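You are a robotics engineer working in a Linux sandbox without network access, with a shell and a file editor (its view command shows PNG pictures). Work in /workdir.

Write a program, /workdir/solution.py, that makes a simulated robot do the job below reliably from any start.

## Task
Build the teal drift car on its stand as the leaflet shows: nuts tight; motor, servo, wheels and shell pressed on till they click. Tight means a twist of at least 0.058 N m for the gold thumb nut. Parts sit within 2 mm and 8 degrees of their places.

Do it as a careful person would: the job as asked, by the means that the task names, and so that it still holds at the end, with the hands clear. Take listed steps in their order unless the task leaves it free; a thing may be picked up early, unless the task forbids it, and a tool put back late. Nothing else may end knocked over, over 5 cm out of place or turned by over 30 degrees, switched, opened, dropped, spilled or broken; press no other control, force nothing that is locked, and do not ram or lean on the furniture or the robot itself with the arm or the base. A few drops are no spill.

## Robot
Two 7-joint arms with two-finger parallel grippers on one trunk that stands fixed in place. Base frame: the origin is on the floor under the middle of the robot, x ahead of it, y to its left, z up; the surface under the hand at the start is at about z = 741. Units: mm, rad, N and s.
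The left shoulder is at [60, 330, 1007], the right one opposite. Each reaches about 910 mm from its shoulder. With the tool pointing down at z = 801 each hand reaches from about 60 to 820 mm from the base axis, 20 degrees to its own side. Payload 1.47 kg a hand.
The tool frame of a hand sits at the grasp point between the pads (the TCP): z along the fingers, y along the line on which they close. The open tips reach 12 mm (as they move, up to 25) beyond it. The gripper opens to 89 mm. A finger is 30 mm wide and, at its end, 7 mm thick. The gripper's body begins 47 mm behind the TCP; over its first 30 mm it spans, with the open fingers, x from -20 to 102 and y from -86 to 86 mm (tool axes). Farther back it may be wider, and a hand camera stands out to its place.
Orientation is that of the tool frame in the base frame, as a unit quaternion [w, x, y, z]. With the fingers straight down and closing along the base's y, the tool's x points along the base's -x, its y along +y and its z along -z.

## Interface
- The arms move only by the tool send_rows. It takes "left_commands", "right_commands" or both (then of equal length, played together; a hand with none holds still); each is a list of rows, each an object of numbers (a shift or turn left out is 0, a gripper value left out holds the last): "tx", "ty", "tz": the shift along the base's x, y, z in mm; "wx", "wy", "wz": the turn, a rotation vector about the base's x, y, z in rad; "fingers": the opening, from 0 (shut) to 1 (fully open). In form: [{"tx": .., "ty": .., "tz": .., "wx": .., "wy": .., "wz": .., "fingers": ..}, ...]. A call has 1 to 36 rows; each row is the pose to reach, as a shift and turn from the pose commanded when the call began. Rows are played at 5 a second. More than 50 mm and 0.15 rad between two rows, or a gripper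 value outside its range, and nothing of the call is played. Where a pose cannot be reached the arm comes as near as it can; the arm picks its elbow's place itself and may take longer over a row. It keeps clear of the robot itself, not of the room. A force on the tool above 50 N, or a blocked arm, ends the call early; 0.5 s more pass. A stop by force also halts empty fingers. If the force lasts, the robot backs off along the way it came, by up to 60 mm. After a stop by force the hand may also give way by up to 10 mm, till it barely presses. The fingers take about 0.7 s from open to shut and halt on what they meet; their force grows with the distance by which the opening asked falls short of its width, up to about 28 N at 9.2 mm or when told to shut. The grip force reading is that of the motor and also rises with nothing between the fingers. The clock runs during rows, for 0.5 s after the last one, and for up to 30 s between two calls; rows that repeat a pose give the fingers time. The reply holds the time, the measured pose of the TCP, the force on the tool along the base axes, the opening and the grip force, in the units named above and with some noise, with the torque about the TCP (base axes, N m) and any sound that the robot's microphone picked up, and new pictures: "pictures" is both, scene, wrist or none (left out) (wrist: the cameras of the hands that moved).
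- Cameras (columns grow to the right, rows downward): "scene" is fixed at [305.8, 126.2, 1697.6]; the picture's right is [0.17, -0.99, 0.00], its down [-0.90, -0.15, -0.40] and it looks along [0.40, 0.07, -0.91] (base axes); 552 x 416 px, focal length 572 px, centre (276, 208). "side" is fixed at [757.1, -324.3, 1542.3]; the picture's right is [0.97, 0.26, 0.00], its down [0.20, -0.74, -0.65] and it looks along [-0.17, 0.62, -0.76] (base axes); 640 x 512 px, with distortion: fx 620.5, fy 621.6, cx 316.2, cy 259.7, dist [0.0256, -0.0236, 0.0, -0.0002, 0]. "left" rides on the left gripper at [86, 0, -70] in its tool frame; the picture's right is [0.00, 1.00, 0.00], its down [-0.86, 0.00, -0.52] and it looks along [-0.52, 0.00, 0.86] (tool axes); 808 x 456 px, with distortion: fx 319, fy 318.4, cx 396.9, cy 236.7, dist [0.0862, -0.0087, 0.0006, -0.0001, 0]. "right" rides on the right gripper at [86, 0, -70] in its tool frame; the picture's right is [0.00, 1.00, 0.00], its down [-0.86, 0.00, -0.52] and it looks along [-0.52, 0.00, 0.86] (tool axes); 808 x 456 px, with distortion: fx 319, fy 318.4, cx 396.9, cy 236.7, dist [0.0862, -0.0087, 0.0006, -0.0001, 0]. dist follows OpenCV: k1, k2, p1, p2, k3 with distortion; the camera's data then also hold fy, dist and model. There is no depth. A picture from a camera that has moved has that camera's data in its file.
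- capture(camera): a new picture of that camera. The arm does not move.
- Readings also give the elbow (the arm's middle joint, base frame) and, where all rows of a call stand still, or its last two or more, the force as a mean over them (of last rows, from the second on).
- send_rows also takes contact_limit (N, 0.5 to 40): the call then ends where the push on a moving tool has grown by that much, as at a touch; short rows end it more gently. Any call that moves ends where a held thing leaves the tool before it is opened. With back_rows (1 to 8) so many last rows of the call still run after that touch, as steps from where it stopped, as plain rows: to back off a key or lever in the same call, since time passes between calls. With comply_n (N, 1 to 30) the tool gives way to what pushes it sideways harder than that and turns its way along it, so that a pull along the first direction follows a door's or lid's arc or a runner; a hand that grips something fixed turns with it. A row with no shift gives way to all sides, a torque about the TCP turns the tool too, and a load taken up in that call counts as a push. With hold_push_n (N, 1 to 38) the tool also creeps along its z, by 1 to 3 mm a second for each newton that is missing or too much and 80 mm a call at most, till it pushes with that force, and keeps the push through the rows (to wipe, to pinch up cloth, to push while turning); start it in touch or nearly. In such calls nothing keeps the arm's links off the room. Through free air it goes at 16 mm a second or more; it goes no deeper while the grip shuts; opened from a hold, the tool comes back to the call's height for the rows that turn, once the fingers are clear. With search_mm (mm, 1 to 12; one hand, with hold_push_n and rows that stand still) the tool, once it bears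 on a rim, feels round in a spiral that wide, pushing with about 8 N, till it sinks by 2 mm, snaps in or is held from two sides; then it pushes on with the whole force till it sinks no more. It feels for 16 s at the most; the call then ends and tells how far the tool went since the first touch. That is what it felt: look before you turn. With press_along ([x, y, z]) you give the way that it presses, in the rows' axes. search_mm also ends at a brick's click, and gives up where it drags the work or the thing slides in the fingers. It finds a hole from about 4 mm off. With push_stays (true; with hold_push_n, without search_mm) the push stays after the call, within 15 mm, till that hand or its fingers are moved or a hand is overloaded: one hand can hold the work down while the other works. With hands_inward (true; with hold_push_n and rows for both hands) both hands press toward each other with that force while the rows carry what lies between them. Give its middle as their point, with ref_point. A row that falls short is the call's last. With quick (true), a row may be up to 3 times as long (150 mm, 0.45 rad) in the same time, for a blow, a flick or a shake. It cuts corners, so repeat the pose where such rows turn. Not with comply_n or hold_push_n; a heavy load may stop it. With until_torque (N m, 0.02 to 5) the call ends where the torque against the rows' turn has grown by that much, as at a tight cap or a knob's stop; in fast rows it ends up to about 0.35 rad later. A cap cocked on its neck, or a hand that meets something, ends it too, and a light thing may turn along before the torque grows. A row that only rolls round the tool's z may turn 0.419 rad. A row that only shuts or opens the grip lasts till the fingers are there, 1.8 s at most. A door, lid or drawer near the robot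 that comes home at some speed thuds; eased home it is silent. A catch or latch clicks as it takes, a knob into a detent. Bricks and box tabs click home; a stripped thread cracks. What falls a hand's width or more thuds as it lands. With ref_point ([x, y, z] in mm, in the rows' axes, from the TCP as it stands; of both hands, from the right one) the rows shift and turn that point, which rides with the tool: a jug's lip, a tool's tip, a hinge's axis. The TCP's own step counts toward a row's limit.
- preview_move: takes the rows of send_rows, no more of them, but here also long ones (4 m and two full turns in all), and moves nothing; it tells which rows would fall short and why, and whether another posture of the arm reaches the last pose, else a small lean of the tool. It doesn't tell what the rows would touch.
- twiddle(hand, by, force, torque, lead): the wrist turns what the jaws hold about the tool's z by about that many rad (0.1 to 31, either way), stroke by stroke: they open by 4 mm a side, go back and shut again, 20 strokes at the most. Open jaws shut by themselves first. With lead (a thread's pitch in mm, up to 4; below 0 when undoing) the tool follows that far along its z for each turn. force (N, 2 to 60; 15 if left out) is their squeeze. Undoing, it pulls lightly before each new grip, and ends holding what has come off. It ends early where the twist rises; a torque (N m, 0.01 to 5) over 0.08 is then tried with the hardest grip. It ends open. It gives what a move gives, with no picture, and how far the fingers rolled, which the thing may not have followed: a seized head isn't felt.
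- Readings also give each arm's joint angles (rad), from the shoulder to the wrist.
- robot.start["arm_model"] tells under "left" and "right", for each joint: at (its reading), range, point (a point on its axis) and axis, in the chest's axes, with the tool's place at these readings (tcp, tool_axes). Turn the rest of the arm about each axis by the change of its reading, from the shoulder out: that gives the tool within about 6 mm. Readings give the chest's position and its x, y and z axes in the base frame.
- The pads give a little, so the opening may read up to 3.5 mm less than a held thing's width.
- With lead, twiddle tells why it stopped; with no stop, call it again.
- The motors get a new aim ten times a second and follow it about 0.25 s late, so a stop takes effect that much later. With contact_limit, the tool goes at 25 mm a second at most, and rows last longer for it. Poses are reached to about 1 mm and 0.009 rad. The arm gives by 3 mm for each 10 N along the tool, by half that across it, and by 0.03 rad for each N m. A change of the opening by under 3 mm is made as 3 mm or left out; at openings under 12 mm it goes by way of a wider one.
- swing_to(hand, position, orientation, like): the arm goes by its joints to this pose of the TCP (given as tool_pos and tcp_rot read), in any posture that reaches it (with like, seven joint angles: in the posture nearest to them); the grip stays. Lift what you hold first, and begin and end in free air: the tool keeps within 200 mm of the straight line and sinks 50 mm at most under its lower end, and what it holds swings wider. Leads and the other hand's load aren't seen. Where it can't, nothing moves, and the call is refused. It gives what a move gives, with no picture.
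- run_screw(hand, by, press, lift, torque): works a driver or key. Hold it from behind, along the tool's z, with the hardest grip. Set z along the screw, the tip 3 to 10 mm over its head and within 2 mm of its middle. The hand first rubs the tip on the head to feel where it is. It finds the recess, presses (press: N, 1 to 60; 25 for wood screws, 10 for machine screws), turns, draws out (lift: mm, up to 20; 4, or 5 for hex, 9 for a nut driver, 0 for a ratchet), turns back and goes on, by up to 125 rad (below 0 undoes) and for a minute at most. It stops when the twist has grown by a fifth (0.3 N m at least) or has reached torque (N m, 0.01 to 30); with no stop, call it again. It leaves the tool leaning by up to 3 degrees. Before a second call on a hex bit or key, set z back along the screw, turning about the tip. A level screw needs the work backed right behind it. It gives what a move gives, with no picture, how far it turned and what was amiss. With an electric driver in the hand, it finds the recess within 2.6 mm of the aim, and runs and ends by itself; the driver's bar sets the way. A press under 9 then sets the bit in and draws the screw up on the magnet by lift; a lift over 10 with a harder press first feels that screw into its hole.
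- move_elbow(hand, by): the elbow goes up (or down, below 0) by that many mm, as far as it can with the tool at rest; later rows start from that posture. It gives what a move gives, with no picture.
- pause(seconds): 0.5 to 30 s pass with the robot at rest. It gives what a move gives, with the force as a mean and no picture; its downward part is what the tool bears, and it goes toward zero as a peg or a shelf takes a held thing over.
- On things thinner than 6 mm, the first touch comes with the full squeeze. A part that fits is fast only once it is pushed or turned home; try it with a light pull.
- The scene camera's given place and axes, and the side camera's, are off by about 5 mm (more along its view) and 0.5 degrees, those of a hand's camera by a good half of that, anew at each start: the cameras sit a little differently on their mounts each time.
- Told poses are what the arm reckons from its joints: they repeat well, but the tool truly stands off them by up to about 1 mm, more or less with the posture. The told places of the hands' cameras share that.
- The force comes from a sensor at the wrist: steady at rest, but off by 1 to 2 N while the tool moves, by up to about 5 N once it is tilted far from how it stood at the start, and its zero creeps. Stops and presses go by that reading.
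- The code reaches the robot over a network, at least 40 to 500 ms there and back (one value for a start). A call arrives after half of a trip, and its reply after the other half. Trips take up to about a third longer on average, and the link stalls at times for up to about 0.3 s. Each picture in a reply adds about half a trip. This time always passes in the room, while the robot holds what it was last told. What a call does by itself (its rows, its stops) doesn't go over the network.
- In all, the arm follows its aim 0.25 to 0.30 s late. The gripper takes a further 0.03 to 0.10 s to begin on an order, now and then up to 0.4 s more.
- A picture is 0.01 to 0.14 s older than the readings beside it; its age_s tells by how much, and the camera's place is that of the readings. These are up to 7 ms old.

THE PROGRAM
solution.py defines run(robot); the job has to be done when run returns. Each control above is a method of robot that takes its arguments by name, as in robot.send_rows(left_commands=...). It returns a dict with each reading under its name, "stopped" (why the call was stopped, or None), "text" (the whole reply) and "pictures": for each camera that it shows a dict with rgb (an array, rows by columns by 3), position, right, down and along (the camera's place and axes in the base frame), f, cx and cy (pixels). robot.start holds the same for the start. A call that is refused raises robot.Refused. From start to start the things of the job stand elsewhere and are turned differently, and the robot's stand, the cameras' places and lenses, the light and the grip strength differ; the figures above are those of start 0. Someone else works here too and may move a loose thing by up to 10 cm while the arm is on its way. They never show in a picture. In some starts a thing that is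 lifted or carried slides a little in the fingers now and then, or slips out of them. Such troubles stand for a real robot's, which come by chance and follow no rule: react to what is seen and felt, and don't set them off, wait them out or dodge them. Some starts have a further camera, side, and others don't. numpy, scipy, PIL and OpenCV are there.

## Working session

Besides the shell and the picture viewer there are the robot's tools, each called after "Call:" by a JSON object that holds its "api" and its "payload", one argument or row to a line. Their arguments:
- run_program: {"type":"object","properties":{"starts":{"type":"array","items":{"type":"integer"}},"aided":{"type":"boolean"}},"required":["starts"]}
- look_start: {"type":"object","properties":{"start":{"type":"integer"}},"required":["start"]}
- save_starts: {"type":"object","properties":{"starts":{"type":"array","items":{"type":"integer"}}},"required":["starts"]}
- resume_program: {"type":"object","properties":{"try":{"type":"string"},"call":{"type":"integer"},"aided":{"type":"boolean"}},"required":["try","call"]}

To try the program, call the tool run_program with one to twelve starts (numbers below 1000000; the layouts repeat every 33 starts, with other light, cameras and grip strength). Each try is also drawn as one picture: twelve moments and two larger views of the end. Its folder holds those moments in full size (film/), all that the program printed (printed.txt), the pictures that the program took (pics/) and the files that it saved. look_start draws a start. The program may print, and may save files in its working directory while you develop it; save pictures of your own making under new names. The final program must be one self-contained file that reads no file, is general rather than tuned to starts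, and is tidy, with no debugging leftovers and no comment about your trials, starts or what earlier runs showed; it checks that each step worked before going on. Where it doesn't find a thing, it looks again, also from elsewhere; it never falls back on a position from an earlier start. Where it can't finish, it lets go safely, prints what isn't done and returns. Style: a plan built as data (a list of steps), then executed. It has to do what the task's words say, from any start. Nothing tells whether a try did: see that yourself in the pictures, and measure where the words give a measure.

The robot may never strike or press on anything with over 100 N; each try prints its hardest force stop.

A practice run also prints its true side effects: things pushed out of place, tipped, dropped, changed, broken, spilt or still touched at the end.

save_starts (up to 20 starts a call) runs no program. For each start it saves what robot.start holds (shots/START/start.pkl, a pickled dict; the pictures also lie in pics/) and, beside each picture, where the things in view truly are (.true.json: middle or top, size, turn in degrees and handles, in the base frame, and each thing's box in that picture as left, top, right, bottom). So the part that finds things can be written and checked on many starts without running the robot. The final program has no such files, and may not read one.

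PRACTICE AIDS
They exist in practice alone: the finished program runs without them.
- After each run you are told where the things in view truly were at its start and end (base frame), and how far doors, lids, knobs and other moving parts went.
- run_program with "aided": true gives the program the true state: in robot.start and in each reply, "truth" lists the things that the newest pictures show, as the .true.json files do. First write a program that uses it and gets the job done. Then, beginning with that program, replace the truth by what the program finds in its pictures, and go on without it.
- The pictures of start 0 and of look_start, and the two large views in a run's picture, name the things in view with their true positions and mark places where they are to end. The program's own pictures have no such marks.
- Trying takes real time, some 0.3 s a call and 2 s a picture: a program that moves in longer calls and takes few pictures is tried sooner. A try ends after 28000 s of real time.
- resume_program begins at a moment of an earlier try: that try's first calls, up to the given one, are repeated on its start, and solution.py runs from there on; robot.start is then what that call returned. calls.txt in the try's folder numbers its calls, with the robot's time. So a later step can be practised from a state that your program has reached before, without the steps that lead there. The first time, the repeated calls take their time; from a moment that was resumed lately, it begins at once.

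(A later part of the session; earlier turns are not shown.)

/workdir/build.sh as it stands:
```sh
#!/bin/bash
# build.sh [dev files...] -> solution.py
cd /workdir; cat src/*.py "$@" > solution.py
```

```bash
cd /workdir && sed -n 1,300p src/h_steps.py
```

```text
# ---------------------------------------------------------------- looking round

def sight(eye, target, right):
    """The tool's pose that puts its camera at the eye, looking at the target."""
    along = unit(np.subtract(target, eye))
    right = unit(right - along * (right @ along))
    return pose(eye, np.array([right, np.cross(along, right), along]).T) @ inv(CAMERA)


TABLE_SIGHTS = [sight((-130, 140, 215), (-155, 140, -55), -Y), sight((40, 130, 225), (40, 130, -55), -Y),
                sight((30, -130, 225), (30, -130, -55), -Y), sight((-130, -140, 215), (-155, -140, -55), -Y)]
CAR_SIGHTS = [sight((0, 75, 125), (0, 0, 0), X), sight((0, -75, 125), (0, 0, 0), -X)]
FURTHER_SIGHTS = [sight((-100, -250, 215), (-100, -280, -55), -Y), sight((-230, 0, 200), (-260, 0, -55), -Y),
                  sight((-170, 0, 130), (-60, 0, -55), -Y), sight((90, 220, 200), (170, 260, -55), -Y),
                  sight((110, 0, 190), (130, 0, -55), -Y), sight((40, -170, 200), (160, -240, -55), -Y)]
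RIGHT_SIGHTS = [sight((-120, -200, 150), (-120, -200, -55), -Y), sight((-60, -200, 120), (-60, -240, -55), X),
                sight((-60, -270, 120), (-60, -200, -55), -X)]
STOCK = {SHELL: 1, DECK: 1, RACK: 2, REST: 1, BATTERY: 1, BUMPER: 1, CONTROLLER: 1, SERVO: 1, MOTOR: 1, NUT: 2, WHEEL: 4}


class Scout:
    """Moves the arms through the room, and keeps the room up to date from what they see."""

    def __init__(self, robot):
        self.robot, self.room, self.fallen = robot, None, set()
        self.arms = self.left, self.right = Arm(robot, 'left'), Arm(robot, 'right')

    def travel(self, arm, goal, joints):
        """Swings an arm to a pose; with a load, a short way at a time."""
        for frame, posture in route(arm, self.room, goal, joints):
            places = arm.model.forward(np.linspace(arm.joints, posture, 9))[0][:, :3, 3]
            pieces = int(np.linalg.norm(np.diff(places, axis=0), axis=1).sum() // 70) + 1 if arm.load else 1
            postures = np.linspace(arm.joints, posture, pieces + 1)[1:]
            for piece in zip([*arm.model.forward(postures)[0][:-1], frame], postures):
                arm.swing(*piece)

    def go(self, arm, tool):
        """Takes the tool to a pose, if the arm can be there."""
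        costs, postures = arm_costs(arm, self.room, tool[None], tool[None])
        if np.isfinite(costs[0]):
            self.travel(arm, tool, postures[0])
        return np.isfinite(costs[0])

    def park(self, arm):
        place = (400, -400, 1000) if arm is self.right else (400, self.room.car[1, 3] + 150, 1000)
        if np.linalg.norm(arm.tool[:3, 3] - place) > 10:
            self.go(arm, pose(place, FINGERS_DOWN))

    def rise(self, arm):
        if arm.tool[2, 3] < self.room.car[2, 3] + 70:
            arm.move(shifted(arm.tool, 30 * Z), speed=40, contact_limit=8)

    def look_from(self, arm, sights):
        """Pictures from those of the sights, given from the car, that the arm can take."""
        if not arm.load and arm.opening < WIDEST:
            arm.grip(WIDEST)
        return [arm.look() for tool in sights if self.go(arm, shifted(tool, self.room.car[:3, 3]))]

    def calibrate(self, arm, sights):
        views = self.look_from(arm, sights)
        arm.mount, level, count = calibrate(views, self.room.level)
        if count < 200:
            raise Trouble('the grid of the mat does not show')
        for view in views:
            view.frame = view.told @ arm.mount
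        arm.calibrated = True
        note('calibrated', arm.hand, step_between(np.eye(4), arm.mount), level, count, len(views))  # DEV
        return views, level

    def find_stand(self):
        """Finds the chassis, first roughly from the fixed camera, then from close by."""
        if self.room:
            self.park(self.left)
        scene = View(self.robot.capture(camera='scene')['pictures']['scene'])
        car, _ = find_car([scene], (660, 150, TABLE_LEVEL + Room.STAND_HEIGHT), 180, 3)
        self.room = Room(pose((*car[:2, 3], TABLE_LEVEL + Room.STAND_HEIGHT)))
        self.park(self.right)
        views, level = self.calibrate(self.left, TABLE_SIGHTS + CAR_SIGHTS)
        car, _ = find_car(views, (*car[:2, 3], level + Room.STAND_HEIGHT), 45, 1)
        car, share = max((fit_edges(views[-2:], CHASSIS.shape, shifted(car, (x, y, 0)), (1, 1, 1, 0.5, 0.5, 1),
                                    reaches=(4, 3, 2, 1.5, 1.2)) for x in (-2.5, 0, 2.5) for y in (-5, -2.5, 0, 2.5, 5)),
                         key=lambda fit: fit[1])
        note('car', fmt(car), share)  # DEV
        if share < 0.5:
            raise Trouble('the chassis is not found')
        self.room.car, self.room.level = car, level
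        self.take_stock(views)

    def rests(self, kind):
        return [rest for rest in kind.rests if kind in self.fallen or rest[2, 2] > 0.9 or rest is kind.rests[0]]

    def take_stock(self, views=None):
        """Finds all that is not yet on the car. Where something is missing, it looks again from elsewhere."""
        room = self.room
        views = views or self.look_from(self.left, TABLE_SIGHTS + CAR_SIGHTS)
        for sights in ([], FURTHER_SIGHTS):
            views += self.look_from(self.left, sights)
            room.things = [thing for thing in room.things if thing.seat or thing is self.left.load]
            for kind, count in STOCK.items():
                for thing in find_lying(room, kind, views, count - room.count(kind), self.rests(kind)):
                    room.things.append(thing)
                    if kind is RACK:
                        room.things += find_in_rack(room, thing, views)
                    elif kind is DECK and thing.frame[2, 3] > room.level + 6:
                        thing.support = Thing(REST, shifted(thing.frame, -DECK.rests[1][:3, 3]), list(views))
                        room.things.append(thing.support)
            note_stock(self, views)  # DEV
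            if all(room.count(kind) >= count for kind, count in STOCK.items() if kind.grips):
                return

    def shows(self, thing, view):
        note('  shows', evidence(thing.kind, [view], thing.frame, self.room.screens(thing, thing.support)))  # DEV
        return evidence(thing.kind, [view], thing.frame, self.room.screens(thing, thing.support)) > LEAST_EVIDENCE / 2

    def confirm(self, thing, view):
        """Checks from close by that a thing lies where it was seen, and which way round."""
        room, kind, support = self.room, thing.kind, thing.support
        screens = room.screens(thing, support)
        if not self.shows(thing, view):
            raise Trouble(f'the {kind.name} is not where it was')
        views = thing.views = thing.views + [view]
        if kind is WHEEL and support:
            before = support.frame
            support.frame = settle(room, RACK, support.views + [view], before, room.screens(support), 2)
            for wheel in room.things:
                if wheel.support is support:
                    wheel.frame = support.frame @ inv(before) @ wheel.frame
        else:
            about = pose(thing.middle)
            starts = [thing.frame] + [about @ pose(turn=Z * np.pi) @ inv(about) @ thing.frame] * (kind.spins == 1)
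            options = [settle(room, kind, views, frame, screens, 2.5) for frame in starts]
            note('  options', [round(evidence(kind, [view], frame, screens), 2) for frame in options])  # DEV
            thing.frame = max(options, key=lambda frame: evidence(kind, [view], frame, screens))
            if support:
                support.frame = shifted(thing.frame, -DECK.rests[1][:3, 3])
        if kind is WHEEL and spokes_side(views, thing.frame, screens) < -0.03:
            thing.frame = thing.frame @ OVER

    def refit_car(self, *views):
        """The chassis as it shows in these views; it has some play on its stand."""
        load = self.left.load
        screens = [(thing.kind.shape, thing.frame) for thing in self.room.things if thing.seat]
        screens += [(load.kind.shape, views[0].tool @ load.held)] if load else []
        car, share = fit_edges(views, CHASSIS.shape, self.room.car, (0.5, 0.5, 0.3, 0.2, 0.2, 0.7), screens, (4, 3, 2, 1.5))
        note('  car', step_between(self.room.car, car), share)  # DEV
        return car if share > 0.4 else self.room.car


# ---------------------------------------------------------------- handling parts

IN_HAND, SLID = (0.25, 0.5, 2, 0.5, 1, 0.8), (0.3, 0.5, 2, 0.5, 6, 0.8)
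PROBES = [(0, 0), (1.2, 0), (-1.2, 0), (0, 1.2), (0, -1.2), (2.4, 0), (-2.4, 0),
          (1.4, 1.4), (-1.4, -1.4), (1.4, -1.4), (-1.4, 1.4), (0, 0)]


def squared(held, grip):
    """The pose that a thing takes between the pads: in their middle, its faces flat on them."""
    across, middle = held[:3, grip.axis], grip.face.mean(0)
    turn = rot(np.cross(across, Y * np.sign(across[1]))) @ held[:3, :3]
    return pose(apply(held, middle) * [1, 0, 1] - turn @ middle, turn)


def fit_in_hand(view, kind, held):
    """The pose of a held thing: about as it was gripped or, where that shows clearly, slid down between the pads."""
    down, fits = view.tool[:3, :3] @ (view.tool[2, :3] * [-1, 0, -1]), []
    for slide, spread in itertools.product((0, 2.5, 5, 7.5), (IN_HAND, SLID)):
        frame, share = fit_edges([view], kind.shape, shifted(view.tool @ held, slide * down), freedoms(held, spread))
        fits.append((share / 4 + evidence(kind, [view], frame) - 0.08 * (slide > 0) - 0.14 * (spread is SLID), frame))
    return max(fits, key=lambda fit: fit[0])[1]


class Handler(Scout):
    """Takes parts, lays them down and brings them to their seats."""

    def refit_load(self, arm):
        """Looks how the load sits in the fingers now."""
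        thing, view = arm.load, arm.look()
        frame = thing.frame = fit_in_hand(view, thing.kind, thing.held)
        note('  held', (inv(view.tool) @ frame)[:3, 3] - thing.held[:3, 3], rotvec(inv(view.tool) @ frame @ inv(thing.held)) * 100, evidence(thing.kind, [view], frame), arm.width)  # DEV
        keep(view, 'held', kind=thing.kind.name, at=frame, before=view.tool @ thing.held, width=arm.width)  # DEV
        return view, inv(view.tool) @ frame

    def take(self, stance):
        """Takes a thing where it lies. Returns False where a close look calls for another stance."""
        arm, thing, grip, room = stance.arm, stance.thing, stance.grip, self.room
        note_take(self, stance)  # DEV
        arm.grip(stance.opening)
        self.travel(arm, stance.path[-1], stance.joints)
        thing.frame = stance.frame
        self.confirm(thing, arm.look())
        note('  hover', step_between(stance.frame, thing.frame))  # DEV
        keep(thing.views[-1], 'hover', kind=thing.kind.name, at=thing.frame)  # DEV
        path = thing.frame @ inv(stance.frame) @ stance.path
        clear = hand_costs(room.obstacles(thing), hand_spans(grip.width, stance.opening), path[None], 0)
        if gap(thing.frame, stance.frame)[1] > 0.2 or not np.isfinite(clear[0]):
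            return False
        arm.tare()
        if not arm.move(path[2], path[1], contact_limit=5):
            raise Trouble('the hand met something')
        spread = freedoms(thing.frame, (1, 1, 0.1, 0.1, 0.1, 2))
        view, before = arm.look(), thing.frame
        thing.frame, share = fit_edges([view], thing.kind.shape, thing.frame, spread, room.screens(thing), (3, 2, 1.5))
        note('  near', step_between(before, thing.frame), share)  # DEV
        keep(view, 'near', kind=thing.kind.name, at=thing.frame)  # DEV
        if not self.shows(thing, view):
            raise Trouble(f'the {thing.kind.name} is not where it was')
        path = thing.frame @ inv(stance.frame) @ stance.path
        arm.tare()
        arm.move(shifted(path[0], -Z * bool(room.pinch(thing))), speed=20, contact_limit=4)
        reached = gap(arm.tool, path[0])[0] < 2
        note('  down', step_between(path[0], arm.tool), arm.force, arm.stopped and 'stop')  # DEV
        if reached:
            arm.grip(grip.width - 10)
        if not reached or not -5 < arm.width - grip.width < 3:
            note('  width', arm.width)  # DEV
            arm.grip(stance.opening)
            arm.move(*path[1:])
            raise Mishap(f'the fingers missed the {thing.kind.name}')
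        thing.held, thing.grip = squared(inv(arm.tool) @ thing.frame, grip), grip
        thing.support, thing.views, arm.load = None, [], thing
        arm.move(*path[1:], speed=60)
        return True

    def let_go(self, arm, spare):
        thing, arm.load = arm.load, None
        arm.grip(max(arm.width, thing.grip.width) + spare)
        thing.held = None

    def lay(self, stance):
        """Lays the load down, by touch."""
        arm, thing = stance.arm, stance.arm.load
        self.travel(arm, stance.path[-1], stance.joints)
        _, held = self.refit_load(arm)
        goal = stance.frame @ inv(held)
        arm.tare()
        if arm.move(shifted(goal, 8 * Z), contact_limit=5):
            arm.tare()
            arm.move(shifted(goal, -2 * Z), speed=12, contact_limit=2.5)
        note('  laid', step_between(goal, arm.tool), arm.force, arm.stopped and 'stop')  # DEV
        path = goal @ inv(stance.path[0]) @ stance.path[1:]
        if arm.tool[2, 3] > goal[2, 3] + 4:
            arm.move(*path)
            raise Trouble('something lies where the part was to be laid')
        thing.frame = shifted(stance.frame, (arm.tool - goal)[:3, 3] * [1, 1, 0])
        self.let_go(arm, 8)
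        arm.move(*path, speed=60)
        if stance.settles:
            self.fallen.add(thing.kind)
            self.park(self.right)
            self.take_stock()

    def put_down(self, arm):
        """Lays the load on the table, whichever way up the grasp allows."""
        thing = arm.load
        lays = [stance for rest in thing.kind.rests if not rest[2, 3] and abs(rest[2, thing.grip.axis]) < 0.5
                for stance in lay_stances(arm, self.room, thing, rest, thing.grip, inv(thing.held)[None], np.zeros(1),
                                          self.left.model.shoulder)]
        if not lays:
            raise Trouble(f'there is no place to lay the {thing.kind.name}')
        self.lay(min(lays, key=lambda stance: stance.cost))

    def relocate(self, take, lay):
        if take.arm is self.right:
            self.park(self.left)
            if not self.right.calibrated:
                self.calibrate(self.right, RIGHT_SIGHTS)
        if self.take(take):
            self.lay(lay)
        self.park(self.right)

    def fetch(self, seat):
        """Gets a part for the seat into the left hand. One that lies awkwardly is first laid somewhere better."""
        room, moved = self.room, False
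        for _ in range(6):
            things = [thing for thing in room.things if thing.kind is seat.kind and not thing.seat]
            if not things:
                raise Trouble(f'no {seat.kind.name} is in sight')
            takes = direct_takes(self.left, room, things, seat)
            moves = None
            if not takes or (takes[0].cost > 4.3 and not moved):
                options = (relocation(self.arms, room, thing, rest) for thing in things
                           for rest in thing.better_rests() + [thing.rest()] * (not moved))
                moves = next(filter(None, options), None)
            if moves and not (takes and takes[0].cost < moves[0].cost + 1.5):
                note(' relocating to', fmt(moves[1].frame), moves[1].cost, takes[0].cost if takes else None)  # DEV
                self.relocate(*moves)
                moved = True
            elif not takes:
                break
            elif self.take(takes[0]):
                return
        raise Trouble(f'the {seat.kind.name} cannot be taken')

    def feel(self, seat, goal, out):
        """Moves the load in along the way out till it bears. Returns how far out it still is."""
        arm = self.left

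        def depth():
```

```bash
cd /workdir && sed -n 300,560p src/h_steps.py
```

```text
        def depth():
            return (arm.tool - goal)[:3, 3] @ out

        arm.tare()
        if not arm.move(shifted(goal, out * (seat.short or -1)), speed=8, contact_limit=3):
            for _ in range(4):
                if depth() < seat.short + 0.5 or arm.force @ out > 0.7 * seat.push:
                    break
                arm.lean(-out * seat.push, goal)
        note('  felt', (arm.tool - goal)[:3, 3], arm.force, arm.sounds)  # DEV
        return depth()

    def insert(self, seat):
        """Brings the load over its seat by sight and into it by feel. Returns the seat's pose and the tool's there."""
        arm, thing, room = self.left, self.left.load, self.room
        options = seat_stances(arm, room, thing, seat, inv(thing.held)[None], np.zeros(1), thing.grip.width, least=-1)
        if not options:
            self.put_down(arm)
            raise Trouble(f'the {thing.kind.name} sits badly in the fingers')
        stance, way, out = options[0], seat.way(room.car), room.car[:3, :3] @ seat.out
        place = inv(room.car) @ shifted(stance.frame, -out * seat.short)
        self.travel(arm, stance.path[-1], stance.joints)
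        for _ in range(2):
            view, held = self.refit_load(arm)
            frame = self.refit_car(view) @ place
            goal = frame @ inv(held)
            arm.move(shifted(goal, way[1]), speed=40)
        thing.held = held
        checkpoint(self, 'over')  # DEV
        doubt = unit(np.cross(out, np.cross(view.eye - frame[:3, 3], out)))
        depths, arm.sounds = [], []
        for along, across in PROBES:
            aim = shifted(goal, along * doubt + across * np.cross(out, doubt))
            if depths:
                arm.move(shifted(arm.tool, out * (seat.entry + 1.5 - depths[-1])), shifted(aim, way[1]), speed=25)
            depths.append(self.feel(seat, aim, out))
            if min(depths) > seat.entry + 3.5:
                break
            if depths[-1] < seat.caught or depths[-1] < np.median(depths) - 1.6 or arm.clicked:
                return room.car @ place, aim
        arm.move(shifted(arm.tool, out * (seat.entry + 2.5 - depths[-1])), stance.path[-1], speed=40)
        raise Trouble(f'the {thing.kind.name} does not find its seat')

    def inspect(self, thing, proud=0):
        """Checks that a part sits in its seat, or that much above it. One view tells nothing along its line of
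        sight; where it leaves doubt, more are taken."""
        kind, room, views = thing.kind, self.room, [self.left.look()]
        for sights in ([], CAR_SIGHTS):
            views += self.look_from(self.left, sights)
            change = self.refit_car(*views) @ inv(room.car)
            frame = change @ shifted(thing.frame, Z * proud)
            screens = [(shape, change @ at) for shape, at in room.screens(thing)]
            found, share = fit_edges(views, kind.shape, frame, (2, 2, 1.5, 5, 5, 5), screens, (7, 5, 3, 2, 1.5))
            off, ray = apply(found, kind.middle) - apply(frame, kind.middle), unit(views[0].eye - frame[:3, 3])
            distance, angle = np.linalg.norm(off if sights else np.cross(off, ray)), kind.apart(frame, found)[1]
            shown = evidence(kind, views, found, screens)
            note('  inspect', off, round(distance, 2), round(angle / DEG, 1), share, shown)  # DEV
            keep(views[-1], 'inspect', kind=kind.name, at=found, before=frame)  # DEV
            if shown > LEAST_EVIDENCE and distance < (2.5 if sights else 1.5) and angle < (8 if sights else 6) * DEG:
                return
        thing.frame, thing.seat = found, None
        raise Mishap(f'the {kind.name} does not sit right')


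# ---------------------------------------------------------------- making parts fast

TWIST = 0.085
THREAD = 0.7
MOST_TURN = 70


class Builder(Handler):
    """Carries out steps."""

    def push_till_click(self, square, way, most):
        """Pushes harder and harder till it clicks, then eases off."""
        arm = self.left
        for push in range(8, most + 1, 4):
            if arm.clicked:
                break
            arm.lean(way * push, square)
            note('  push', push, (arm.tool - square)[:3, 3], arm.force, arm.sounds)  # DEV
        arm.lean(0 * way, square)
        return arm.clicked

    def push_home(self, step, goal):
        """Clicks a part home while the fingers hold it. A push from the side also holds the car down in its cradle."""
        out = self.room.car[:3, :3] @ step.seat.out
        if not self.push_till_click(goal, -unit(out + 0.2 * Z), 28):
            self.left.move(*[shifted(goal, by) for by in step.seat.way(self.room.car)], speed=25)
            raise Trouble(f'the {step.seat.kind.name} does not click')

    def press_home(self, step, thing):
        """Clicks a part home under the tips of the shut fingers."""
        arm = self.left
        if arm.clicked:
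            return
        yaws, offsets = range(0, 360, 15), np.array([0, -3, 3, -6, 6])
        poses = np.array([pose(step.point + Z * (tip_depth(0) - 0.5), rot(Z * yaw * DEG) @ FINGERS_DOWN) @ pose(X * offset)
                          for yaw in yaws for offset in offsets])
        options = stances(arm, self.room, thing, thing.frame[None], poses, np.tile(abs(offsets) / 12, len(yaws)),
                          hand_spans(0, 0), np.outer((5, 12, 25), Z))
        if not options:
            raise Trouble(f'the {thing.kind.name} cannot be pressed')
        path = options[0].path
        arm.grip(0)
        self.travel(arm, path[-1], options[0].joints)
        path = self.refit_car(arm.look()) @ inv(self.room.car) @ path
        arm.move(path[1])
        arm.tare()
        arm.move(shifted(path[0], -Z), speed=8, contact_limit=3)
        clicked = self.push_till_click(arm.tool, -Z, 32)
        arm.move(path[2], path[3], speed=40)
        if not clicked:
            raise Trouble(f'the {thing.kind.name} does not click')

    def free_rolls(self, stance, thing, spans):
        """How far the hand may roll either way from a stance."""
        arm, rolls = stance.arm, np.arange(-15, 16) / 10
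        tools = np.array([stance.path[0] @ pose(turn=Z * roll) for roll in rolls])
        wrist = stance.joints[6] + rolls * np.sign(arm.model.axes[6] @ arm.model.tool[:3, 2])
        blocked = ((self.room.obstacles(thing).clearance(spans, tools) < 0.5) | (abs(rolls) > 1.45)
                   | (abs(wrist) > arm.model.limits[6, 1] - 0.15))
        return rolls[blocked & (rolls < 0)].max() + 0.1, rolls[blocked & (rolls > 0)].min() - 0.1

    def screw_down(self, step, thing):
        """Turns a nut, stroke by stroke within the room that the fingers have, till it twice bears the twist."""
        arm, grip, room = self.left, replace(NUT.grips[0], depths=(4.5,)), self.room
        opening = grip.width + 8
        options = [(stance, self.free_rolls(stance, thing, hand_spans(grip.width, opening))) for stance in
                   seat_stances(arm, room, thing, step.seat, *grasps(NUT, grip, (0,), (0,)), grip.width, 2)]
        if not options:
            raise Trouble('the nut cannot be turned')
        stance, (low, high) = max(options, key=lambda option: np.log(np.ptp(option[1]) + 0.01) - 0.2 * option[0].cost)
        arm.grip(opening)
        self.travel(arm, stance.path[-1], stance.joints)
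        goal = self.refit_car(arm.look()) @ inv(room.car) @ stance.path[0]
        note('  rolls', low, high, fmt(stance.grasp))  # DEV
        checkpoint(self, 'screw')  # DEV
        arm.tare()
        if not arm.move(goal, speed=25, contact_limit=5):
            raise Trouble('the hand met something')
        borne = 0
        for _ in range(int(MOST_TURN / max(high - low, 0.3))):
            arm.follow(arm.line(arm.aim, goal @ pose(turn=Z * low), 100, 0.4))
            borne = borne + 1 if arm.twiddle(high - low, TWIST, THREAD) else 0
            note('  stroke', (arm.tool - goal)[:3, 3], self.robot.last['text'].split('fingers rolled')[-1].replace('\n', ' '), arm.sounds)  # DEV
            if borne == 2:
                break
        arm.move(shifted(arm.aim, 35 * Z), speed=40)
        if borne < 2:
            raise Trouble('the nut does not come tight')
        self.inspect(thing)

    def put_on(self, step):
        """Fetches a part, sets it on its seat and lets go of it."""
        arm, seat = self.left, step.seat
        if not arm.load:
            self.fetch(seat)
        thing = arm.load
        frame, goal = self.insert(seat)
        if step.held:
            step.held(self, step, goal)
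        else:
            arm.lean(0 * Z, goal)
        self.let_go(arm, 5)
        thing.seat, thing.frame = seat, frame
        arm.move(shifted(arm.aim, 20 * seat.out), shifted(arm.aim, 20 * seat.out * [1, 1, 0] + 35 * Z), speed=40)
        if not step.held:
            self.inspect(thing, step.proud)
        return thing

    def recover(self):
        """Gets the hands clear after some trouble, and finds out where everything is now."""
        for arm in self.arms:
            self.rise(arm)
        if self.right.load:
            self.put_down(self.right)
        self.park(self.right)
        if not self.left.load:
            self.take_stock()

    def carry_out(self, step, attempts=8):
        for attempt in range(attempts):
            try:
                if not self.room or not self.room.things:
                    self.find_stand()
                elif attempt:
                    self.recover()
                if attempt and attempt % 2 == 0 and self.left.load:
                    self.put_down(self.left)
                thing = next((thing for thing in self.room.things if thing.seat is step.seat), None) or self.put_on(step)
                if step.after:
                    step.after(self, step, thing)
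                return True
            except Trouble as trouble:
                print(f'{step.text}: {trouble}')
                if isinstance(trouble, Mishap):
                    self.fallen.add(step.seat.kind)
                note('TROUBLE', trouble)  # DEV
        return False

    def withdraw(self, attempts=3):
        """Lays down what is still held and takes the hands clear."""
        for arm, _ in itertools.product(self.arms, range(attempts)):
            try:
                self.rise(arm)
                if arm.load:
                    self.put_down(arm)
                self.park(arm)
            except Trouble as trouble:
                print(f'withdrawing: {trouble}')


# ---------------------------------------------------------------- the plan

@dataclass
class Step:
    """A step of the leaflet: where its part goes, and what makes it fast while `held` or `after` letting go.
    Till then it stands `proud` of its seat; `point` is where to press it."""
    text: str
    seat: Seat
    held: object = None
    after: object = None
    proud: float = 0
    point: tuple = (0, 0, 0)


def across_car(x):
    return pose((x, 0, FLOOR), -Z * np.pi / 2)


PLAN = [
    Step('press the motor in', Seat(MOTOR, across_car(62.47), 3.5, 2.7), after=Builder.press_home, proud=1.4, point=(0, 0, 15.85)),
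    Step('press the servo in', Seat(SERVO, across_car(-32.07), 3.5, 2.7), after=Builder.press_home, proud=1.4, point=(2, 0, 14.27)),
    Step('set the speed controller in', Seat(CONTROLLER, across_car(12.9), 3.5, 2)),
    Step('set the battery in', Seat(BATTERY, across_car(-5.6), 3.5, 2)),
    Step('set the bumper on its pins', Seat(BUMPER, across_car(-67.55), 11, 5, push=6)),
    Step('set the top deck on its studs', Seat(DECK, pose((np.mean(STUDS), 0, SHOULDER)), 10, 7.3, short=6, grips=2,
                                               pitches=range(-35, 36, 5), offsets=range(-8, 9, 2), push=3)),
    *[Step(f'tighten the {end} nut', Seat(NUT, pose((x, 0, 15.2)), 8.2, 6.2, pitches=(0,), offsets=(0,), push=3),
           after=Builder.screw_down, proud=4.1) for end, x in zip(('front', 'rear'), STUDS)],
    *[Step(f'press the {end} {side} wheel on',
           Seat(WHEEL, pose((x, s * 26, AXLE_Z), -s * X * np.pi / 2), 6, 3.4, out=s * Y, pitches=range(-130, 131, 10),
                offsets=(0, -4, 4, -8, 8, -12, 12)), held=Builder.push_home)
      for side, s in (('right', 1), ('left', -1)) for end, x in zip(('front', 'rear'), AXLES)],
    Step('press the shell on', Seat(SHELL, pose((-2.1, 0, 4)), 14, 6, offsets=(0, -8, 8)), held=Builder.push_home)]


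def run(robot):
    builder, left_to_do = Builder(robot), list(PLAN)
    while left_to_do and builder.carry_out(left_to_do[0]):
        left_to_do.pop(0)
    builder.withdraw()
    for step in left_to_do:
        print(f'not done: {step.text}')
```

```bash
cd /workdir && cat dev0.py dev1.py dev2.py off.py dv.py sim.py inj.py ed.py; cat /tmp/t4.py; ls runs | tail -5; ls runs/*023* | head -40
```

```text
# ---- development layer
import pickle, time, os, sys, traceback
np.set_printoptions(precision=2, suppress=True, linewidth=220)


CAP = 2400


class Spy:
    def __init__(self, robot):
        self.real, self.log, self.count, self.truth = robot, [], 0, robot.start.get('truth')
        self.start, self.Refused = robot.start, robot.Refused
        self.time, self.last = robot.start['time_s'], robot.start; self.t0 = self.time

    def __getattr__(self, name):
        def call(**kw):
            if self.time - self.t0 > CAP: raise SystemError('time cap')
            reply = getattr(self.real, name)(**kw)
            self.count += 1
            self.log.append((name, kw, {k: v for k, v in reply.items() if k != 'pictures'}))
            if reply.get('truth'):
                self.truth = reply['truth']
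            if 'left_tool_pos' in reply:
                self.last, self.time = reply, reply['time_s']
            if reply.get('heard'): note('   HEARD', reply['heard'])
            return reply
        return call

    def save(self):
        pickle.dump(self.log, open('log.pkl', 'wb'))


def truth_things(T):
    K={'controller':CONTROLLER,'battery':BATTERY,'bumper':BUMPER,'deck':DECK,'motor':MOTOR,'servo':SERVO,'nut':NUT,'rack':RACK,'kit wheel':WHEEL,'shell':SHELL}
    out=[];car=None
    for t in T:
        c=np.array(t['centre'],float); yaw=t['yaw']*DEG; z=t['foot_top_z'][0]
        if 'chassis' in t['name']: car=pose((c[0],c[1],z)); continue
        k=next((v for n,v in K.items() if n in t['name']),None)
        if k is None or k is RACK or 'start' in t['name'] or 'rest' in t['name']: continue
        if k in (DECK,SHELL,RACK): yaw+=np.pi/2
        f=pose((c[0],c[1],z),Z*yaw)
        if k is MOTOR: f=f@pose((-2.2,0,0))
        if k is WHEEL: f=pose(c,rot(Z*yaw)@rot(-X*np.pi/2))
        out.append(Thing(k,f))
        if k is DECK: out.append(Thing(REST,shifted(f,-11.05*Z)))
    for sg in (1,-1):
        w=[t for t in out if t.kind is WHEEL and t.frame[1,2]*sg>0]
        if len(w)==2: out.append(Thing(RACK,pose((w[0].frame[:3,3]+w[1].frame[:3,3])/2-16*Z,Z*heading(w[0].frame[:3,0]))))
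    return car,out


def true_room(s):
    import glob, json
    T=[]
    for f in glob.glob(f'/workdir/shots/{s%33}/pics/*.true.json'):
        for t in json.load(open(f))['things']:
            if not any(u['centre']==t['centre'] for u in T): T.append(t)
    CARS={9:(655,125),17:(655,125),18:(655,175),21:(655,125),22:(655,125),24:(655,125),27:(655,125),31:(655,175)}
    car,th=truth_things(T)
    if car is None: car=pose((*CARS[s%33],797))
    room=Room(car); room.things=th
    return room


def start_number():
    return int(os.getcwd().split('start')[-1].split('_')[0])


def fmt(frame):
    return f'{frame[:3,3]} {rotvec(frame)/DEG}'


def keep(view, tag, **extra):
    keep.n = getattr(keep, 'n', 0) + 1
    pickle.dump(dict(rgb=view.rgb, told=view.told, frame=view.frame, tool=view.tool, focal=view.focal, centre=view.centre, dist=view.dist, tag=tag, **extra), open(f'view{keep.n:03d}.pkl', 'wb'))




def note(*words):
    text = ' '.join(f'{w:.2f}' if isinstance(w, (float, np.floating)) else str(w) for w in words)
    spy = getattr(note, 'spy', None)
    if spy is None: return
    with open('notes.txt', 'a') as f: f.write(f'[{spy.count} {spy.time:.0f}s] {text}\n')


def note_stock(job, views):
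    for v in views: keep(v, 'survey', level=job.room.level, car=job.room.car, width=job.left.width)
    note('stock', ' '.join(f'{t.kind.name[:5]}({t.middle[0]:.0f},{t.middle[1]:.0f},{t.middle[2]:.0f}{"" if t.frame[2,2]>.9 or t.support else " TIPPED"})' for t in job.room.things if not t.seat))


def note_take(job, st):
    g = st.grasp; loc = (st.grip.face.mean(0) - g[:3, 3]) @ g[:3, :3]
    note(f' take {st.thing.kind.name} {st.arm.hand} at {st.thing.middle} cost {st.cost:.1f} axis {st.grip.axis} off {-loc[0]:.0f} depth {tip_depth(st.grip.width)-loc[2]:.1f} tilt {np.degrees(np.arccos(min(1,-st.path[0][2,2]))):.0f} open +{st.opening-st.grip.width:.0f}')


def all_kinds(): return {k.name: k for k in list(globals().values()) if isinstance(k, Kind)}


def checkpoint(job, tag):
    spy = job.robot; th = job.room.things
    st = dict(car=job.room.car, level=job.room.level, fallen=[k.name for k in job.fallen], step=getattr(spy, 'step', 0), model=spy.start['arm_model'], count=spy.count,
              things=[dict(kind=t.kind.name, frame=t.frame, held=t.held, support=th.index(t.support) if t.support in th else None, grip=next((k for k, g in enumerate(t.kind.grips) if g is t.grip), None),
                           seat=next((k for k, s in enumerate(PLAN) if s.seat is t.seat), None)) for t in th],
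              arms={a.hand: dict(mount=a.mount, calibrated=a.calibrated, bias=a.bias, aim=a.aim, opening=a.opening, zero=a.zero, sounds=list(a.sounds), load=th.index(a.load) if a.load else None) for a in job.arms})
    pickle.dump(st, open(f'state_{spy.count:04d}_{tag}.pkl', 'wb'))


def restore(robot, path):
    st = pickle.load(open(path, 'rb'))
    robot.start = dict(robot.start, arm_model=st['model']); robot.count = st['count']
    robot.start['chest position'] = [0, 0, 1007]
    job = Builder(robot); kinds = all_kinds()
    job.room = Room(st['car']); job.room.level = st['level']; job.fallen = {kinds[n] for n in st['fallen']}
    th = job.room.things = [Thing(kinds[d['kind']], d['frame'], held=d['held'], grip=None if d['grip'] is None else kinds[d['kind']].grips[d['grip']], seat=None if d['seat'] is None else PLAN[d['seat']].seat) for d in st['things']]
    for t, d in zip(th, st['things']): t.support = None if d['support'] is None else th[d['support']]
    for a in job.arms:
        d = st['arms'][a.hand]
        for k, v in d.items(): setattr(a, k, v)
        a.load = None if d['load'] is None else th[d['load']]
        a.note(robot.start)
    return job, st['step']


real_run, real_carry = run, Builder.carry_out


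real_route = route


def route(arm, room, goal, joints):
    try:
        return real_route(arm, room, goal, joints)
    except Trouble:
        checkpoint(route.job, 'route'); pickle.dump((arm.hand, goal, joints), open(f'goal_{route.job.robot.count:04d}.pkl', 'wb'))
        raise


def dev_carry(self, step, *a, **k):
    self.robot.step = next(k for k, s in enumerate(PLAN) if s is step)
    note('==', step.text); route.job = self
    if self.room: checkpoint(self, f'step{self.robot.step}')
    return real_carry(self, step, *a, **k)


Builder.carry_out = dev_carry


def run(robot):
    robot = note.spy = Spy(robot); t0 = time.time()
    try:
        globals().get('experiment', real_run)(robot)
    except Exception:
        traceback.print_exc(file=sys.stdout); note(traceback.format_exc())
    note('END cpu', time.process_time(), 'wall', time.time() - t0)
    robot.save()
exec(open('dv.py').read())
for _f in ('dev0.py','dev1.py'): exec(open(_f).read())
exec(open('dev2.py').read().split('real_run, real_carry')[0])
def offline(path):
    d=os.path.dirname(path); n=int(os.path.basename(path).split('_')[1]); L=log(d)
    s=int(d.split('start')[-1])
    first=pickle.load(open(sorted(_g.glob(d+'/state_*'))[0],'rb'))
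    off=0 if not os.path.exists(d+'/offset') else int(open(d+'/offset').read())
    last=next(r[2] for r in L[:n-off][::-1] if 'left_tool_pos' in r[2])
    class R: start=last; Refused=KeyError
    return restore(R(),path)
import json
from PIL import Image
def picviews(d,cam='left'):
    V=[]
    for f in sorted(_g.glob(d+f'/pics/*_{cam}.json')):
        j=json.load(open(f)); j['rgb']=np.array(Image.open(f[:-5]+'.png')); v=View(j); v.tool=v.told@inv(CAMERA); v.file=f; V.append(v)
    return V
def fingered(v,w=88.8):
    v.screens=[(Shape([block(*span,'black') for span in hand_spans(w,w)[:10]],spacing=50),v.tool)]; return v
exec(open('L.py').read())
KINDS={k.name:k for k in list(globals().values()) if isinstance(k,Kind)}
def rdir(run): return _g.glob(f'/workdir/runs/{run:03d}_*')[0] if isinstance(run,int) else run
def loadv(f):
    d=pickle.load(open(f,'rb')); v=View.__new__(View); v.__dict__.update(d); v.size=np.array(v.rgb.shape[1::-1]); v.cache={}; v.screens=[]; v.file=f; return v
def kept(run): return [loadv(f) for f in sorted(_g.glob(rdir(run)+'/view*.pkl'))]
def over(v,items,sc=3,pad=14,g=0.7,around=None,dots=True):
    L=[]
    for sh,T in items:
        idx,o=sh.seen_edges(apply(inv(T),v.eye)); P=apply(T,sh.points[idx]); m=v.shows(P); L.append((v.project(P)[m],o[m]))
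    px=L[0][0] if around is None else v.project(around)
    if len(px)==0: return np.zeros((10,10,3),np.uint8)
    lo=np.maximum(px.min(0)-pad,0).astype(int); hi=np.minimum(px.max(0)+pad,v.size).astype(int)
    im=cv2.resize(gam(v.rgb[lo[1]:hi[1],lo[0]:hi[0],::-1],g),None,fx=sc,fy=sc,interpolation=cv2.INTER_CUBIC)
    for k,(px,oo) in enumerate(L if dots else []):
        for p,o in zip(px,oo): cv2.circle(im,tuple((((p-lo+.5)*sc-.5)*16).astype(int)),10,((0,255,0) if o else (0,255,255)) if k==0 else (255,0,255),-1,cv2.LINE_AA,4)
    return im
def sheet(V,cols=4,sc=3,pad=14,out='v/m.png',car=False,dots=True):
    mont([over(v,[(KINDS[v.kind].shape,v.at)]+([(CHASSIS.shape,v.car)] if car and hasattr(v,'car') else []),sc,pad,dots=dots) for v in V],cols,out,labels=[v.file[-7:-4]+' '+v.tag for v in V])
def log(run): return pickle.load(open(rdir(run)+'/log.pkl','rb'))
exec(open('off.py').read())
def setup(s):
    class R: start=pickle.load(open(f'/workdir/shots/{s}/start.pkl','rb'))
    job=Builder(R); job.room=true_room(s); return job
def describe(take):
    g=take.grasp; grip=take.grip; loc=(grip.face.mean(0)-g[:3,3])@g[:3,:3]
    til=lambda T:np.degrees(np.arccos(min(1,-T[2,2])))
    return f"{take.arm.hand[0]}{take.cost:.1f}(ax{grip.axis} o{-loc[0]:.0f} d{tip_depth(grip.width)-loc[2]:.1f} t{til(take.path[0]):.0f})"
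def play(job,steps=PLAN,verbose=False):
    room=job.room; out=[]
    def take(st):
        job.got=st
        if st.cost>4.3 or verbose: out.append('take '+describe(st))
        return True
    def relocate(t,l):
        k=t.thing.kind; r=max(k.rests,key=lambda r:r[2,:3]@l.frame[2,:3]); p=apply(l.frame,k.middle); fall=apply(l.frame,k.shape.corners)[:,2].min()-room.surface(p)
        lean=np.degrees(np.arccos(min(1,r[2,:3]@l.frame[2,:3])))
        if k is WHEEL and lean>5 and abs(l.frame[2,2])>.4: r=UPRIGHT if l.frame[2,2]>0 else OVER
        out.append(f'{t.thing.middle[:2].round()} reloc {describe(t)} -> {l.frame[:2,3].round()} {l.cost:.1f}'+(f' up{r[2,:3].round()} lean {lean:.0f} fall {fall:.0f} t{np.degrees(np.arccos(-l.path[0][2,2])):.0f}' if l.settles else ''))
        p[2]=room.surface(p); t.thing.frame=laid(k,r,p,0.3) if l.settles else l.frame; t.thing.support=None
    job.take,job.relocate=take,relocate
    for step in steps:
        seat=step.seat; n=len(out); t0=time.time()
        try: job.fetch(seat); th=job.got.thing
        except Trouble as e:
            th=next((t for t in room.things if t.kind is seat.kind and not t.seat),None); out.append(f'**FAIL {e} {th and th.middle.round()}')
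        if len(out)>n: out.insert(n,'| '+seat.kind.name[:5]); out.append(f'{time.time()-t0:.0f}s')
        if th: th.frame=room.car@seat.frame; th.seat=seat
    return ' '.join(out)
if __name__=='__main__':
  for s in map(int,sys.argv[1:]):
    t0=time.time(); job=setup(s); print('start',s,job.room.car[:2,3],play(job),f'[{time.time()-t0:.0f}s]',flush=True)


DROPS = {35: (0, 2, 8, 12), 36: (1, 3, 9, 5), 37: (4, 6, 10, 2), 43: (3, 5, 11, 0), 44: (6, 8, 10, 1), 57: (2, 4, 9, 11)}
real_insert = Handler.insert


def dropping_insert(self, seat):
    k, arm = self.robot.step, self.left
    if k in dropping_insert.left:
        dropping_insert.left.remove(k)
        rng = np.random.default_rng(start_number() + k)
        tilt = 0 if k in (5, 12) else rng.choice([-1, 1]) * (0.25 if k > 7 else 0.9)
        arm.move(shifted(arm.aim, 25 * Z * (abs(tilt) > 0.5) + X * -10))
        place = arm.aim @ pose(Z * 22)
        goal = place @ pose(turn=Y * tilt) @ inv(place) @ arm.aim
        if self.room.obstacles().clearance(hand_spans(10, 60), goal[None])[0] < 3 or not np.isfinite(arm_costs(arm, self.room, goal[None], goal[None])[0][0]):
            goal = place @ pose(turn=-Y * tilt) @ inv(place) @ arm.aim
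        if self.room.obstacles().clearance(hand_spans(10, 60), goal[None])[0] > 3:
            arm.move(goal)
        note('INJECTED DROP', seat.kind.name)
        self.let_go(arm, 15)
        raise Mishap('injected drop')
    return real_insert(self, seat)


def experiment(robot):
    dropping_insert.left = list(DROPS.get(start_number(), ()))
    if dropping_insert.left:
        Handler.insert = dropping_insert
        PLAN[6].after = PLAN[7].after = None
    real_run(robot)
def sub(path, old, new, count=1):
    path = path if '/' in path or path.endswith('.py') else __import__('glob').glob(f'/workdir/src/{path}_*.py')[0]
    s=open(path).read()
    assert s.count(old)>=1, (path, old)
    assert count!=1 or s.count(old)==1, ('ambiguous', path, old)
    open(path,'w').write(s.replace(old,new,count))
def cut(path, start, stop, new):
    path = path if '/' in path or path.endswith('.py') else __import__('glob').glob(f'/workdir/src/{path}_*.py')[0]
    s=open(path).read(); a=s.index(start); b=s.index(stop,a+1) if stop else len(s)
    open(path,'w').write(s[:a]+new+s[b:])
exec(open('off.py').read())
def show(s,a,b,run=22):
    L=log(f'runs/{run:03d}_start{s}')
    for k in range(a-1,b):
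        n,kw,r=L[k]
        if 'left_tool_pos' not in r: 
            t=[(x['name'][:14],x['centre'],x['yaw']) for x in r.get('truth',[]) if any(w in x['name'] for w in ('chassis','bumper','motor'))]; print(k+1,n,t); continue
        c=kw.get('left_commands',[{}])[-1]
        print(k+1,n,np.array([c.get(x,0) for x in ('tx','ty','tz')]),np.array([c.get(x,0) for x in ('wx','wy','wz')])*100,r['left_tool_pos'],r['left_wrist_force'],r['left_ft_torque'],r['left_gripper_width'],r.get('heard') or '')
if __name__=='__main__':
  show(0,409,421); print(); show(6,401,413); print(); show(7,433,444)
023_start36
023_start37
023_start43
023_start44
023_start57
runs/023_start13:
calls.txt
film
film.png
log.pkl
notes.txt
pics
printed.txt
solution.py
state_0052_over.pkl
state_0069_step1.pkl
state_0087_over.pkl
state_0105_step2.pkl
state_0123_over.pkl
state_0129_step3.pkl
state_0148_over.pkl
state_0155_step4.pkl
state_0173_over.pkl
state_0182_step5.pkl
state_0198_over.pkl
state_0204_step6.pkl
state_0221_over.pkl
state_0231_screw.pkl
state_0265_step7.pkl
state_0299_over.pkl
state_0309_screw.pkl
state_0391_step8.pkl
state_0408_over.pkl
state_0416_step9.pkl
state_0430_over.pkl
state_0438_step10.pkl
state_0455_over.pkl
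state_0464_step11.pkl
state_0478_over.pkl
state_0485_step12.pkl
state_0527_over.pkl
view001.pkl
view002.pkl
view003.pkl
view004.pkl
```

```bash
cd /workdir && ./build.sh dev0.py dev1.py dev2.py && cat L.py && head -30 runs/023_start44/notes.txt && ls runs/023_start44 | grep -E 'goal|route' | head; echo; head -40 runs/023_start19/notes.txt | cut -c1-250
```

```text
import glob as _g, time, pickle, sys
for _f in sorted(_g.glob('/workdir/src/*.py')): exec(compile(open(_f).read(),_f,'exec'))
from util import shots, bgr, gam, mont
np.set_printoptions(precision=2,suppress=True,linewidth=200)
[0 0s] == press the motor in
[4 8s] TROUBLE no clear way for the arm
[8 14s] TROUBLE no clear way for the arm
[12 20s] TROUBLE no clear way for the arm
[16 26s] TROUBLE no clear way for the arm
[20 32s] TROUBLE no clear way for the arm
[24 38s] TROUBLE no clear way for the arm
[28 44s] TROUBLE no clear way for the arm
[32 50s] TROUBLE no clear way for the arm
[33 52s] END cpu 5.13 wall 49.83
goal_0004.pkl
goal_0008.pkl
goal_0012.pkl
goal_0016.pkl
goal_0020.pkl
goal_0024.pkl
goal_0028.pkl
goal_0032.pkl
state_0004_route.pkl
state_0008_route.pkl

[0 0s] == press the motor in
[14 19s] calibrated left [ 1.19  0.09  4.75  0.15 -0.28  0.02] 741.43 1165 6
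[14 19s] car [655.68 125.18 796.63] [-0.03 -0.08 -0.02] 0.79
[14 19s] stock shell(671,-124,761) top d(728,-16,753) rest(728,-16,747) rack(620,-15,746) wheel(598,-14,758) wheel(642,-17,758) rack(631,255,746) wheel(650,243,758) wheel(612,267,758) batte(785,198,747) bumpe(718,393,747) speed(791,111,747) servo(736
[14 19s]  take motor left at [547.01 371.26 749.4 ] cost 1.7 axis 0 off 3 depth 3.0 tilt 0 open +12
[18 38s]   shows -0.42
[18 38s] TROUBLE the motor is not where it was
[32 56s] stock shell(671,-124,761) top d(728,-16,753) rest(728,-16,747) rack(620,-15,746) wheel(598,-13,758) wheel(642,-16,758) rack(631,255,746) wheel(649,244,758) wheel(612,267,758) batte(785,198,747) bumpe(718,394,746) speed(791,111,747) servo(735
[32 56s]  take motor left at [564.89 277.68 749.57] cost 1.8 axis 0 off 3 depth 3.0 tilt 0 open +12
[36 66s]   shows 0.74
[36 66s]   options [np.float64(0.77), np.float64(0.64)]
[36 66s]   hover [ 0.    0.16 -0.01  0.02 -0.02 -0.31]
[38 69s]   near [0.29 0.27 0.   0.   0.   0.89] 0.81
[38 69s]   shows 0.82
[39 71s]   down [-0.16  0.28  0.36  0.06 -0.36  0.13] [ 0.  -0.4 -0.2] None
[47 80s]   held [-0.08  0.3  -0.04] [-0.03  0.25  0.14] 0.77 28.20
[47 80s]   car [ 0.07 -0.14  0.25  0.03  0.05 -0.09] 0.79
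[49 82s]   held [-0.05  0.3  -0.04] [-0.01  0.27  0.2 ] 0.82 28.20
[49 82s]   car [ 0.17 -0.04  0.1   0.09  0.02 -0.01] 0.77
[52 86s]   felt [ 0.15 -0.29  0.82] [ 1.4 -0.2  4.4] []
[57 92s]   car [ 0.44  0.31  0.09  0.06 -0.01  0.02] 0.78
[57 92s]   inspect [ 0.76 -0.08  0.53] 0.35 0.50 0.73 0.79
[60 95s]   car [ 0.32 -0.05  0.19 -0.03 -0.01  0.66] 0.63
[63 99s]   push 8 [-0.5  0.9 -0.3] [ 0.6 -0.9  6.3] []
[64 100s]   push 12 [-0.5  0.6 -0.5] [ 0.1 -0.1 12.3] []
[65 101s]   push 16 [-0.7  0.5 -0.6] [ 0.3  0.3 15.1] []
[66 102s]    HEARD snap
[66 102s]   push 20 [-0.3  0.3 -1.5] [ 0.3  0.  19.2] ['snap']
[68 106s] == press the servo in
[68 106s] TROUBLE the servo cannot be taken
[82 129s] stock shell(671,-124,761) top d(728,-16,753) rest(728,-16,747) rack(620,-15,746) wheel(598,-14,758) wheel(642,-16,758) rack(631,255,746) wheel(650,244,758) wheel(612,267,758) batte(785,198,747) bumpe(718,394,746) speed(792,111,747) servo(73
[82 129s] TROUBLE the servo cannot be taken
[95 154s] stock shell(671,-124,761) top d(728,-16,754) rest(728,-16,747) rack(620,-15,746) wheel(598,-13,758) wheel(642,-16,758) rack(631,255,746) wheel(650,244,758) wheel(612,267,758) batte(785,198,747) bumpe(718,393,747) speed(791,111,747) servo(73
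[95 154s] TROUBLE the servo cannot be taken
[108 178s] stock shell(671,-124,761) top d(728,-16,753) rest(728,-16,747) rack(620,-15,746) wheel(598,-14,758) wheel(642,-16,758) rack(631,255,746) wheel(650,244,758) wheel(612,267,758) batte(785,198,747) bumpe(718,394,746) speed(792,111,747) servo(7
[108 178s] TROUBLE the servo cannot be taken
[121 204s] stock shell(671,-123,761) top d(728,-16,754) rest(728,-16,747) rack(620,-15,746) wheel(598,-13,758) wheel(642,-16,758) rack(631,255,746) wheel(649,244,758) wheel(612,267,758) batte(785,198,747) bumpe(718,393,746) speed(791,112,747) servo(7
[121 204s] TROUBLE the servo cannot be taken
[134 229s] stock shell(671,-124,761) top d(728,-16,754) rest(728,-16,747) rack(620,-15,746) wheel(598,-13,758) wheel(642,-16,758) rack(631,255,746) wheel(650,244,758) wheel(612,267,758) batte(785,198,747) bumpe(718,394,746) speed(791,111,747) servo(7
[134 229s] TROUBLE the servo cannot be taken
```

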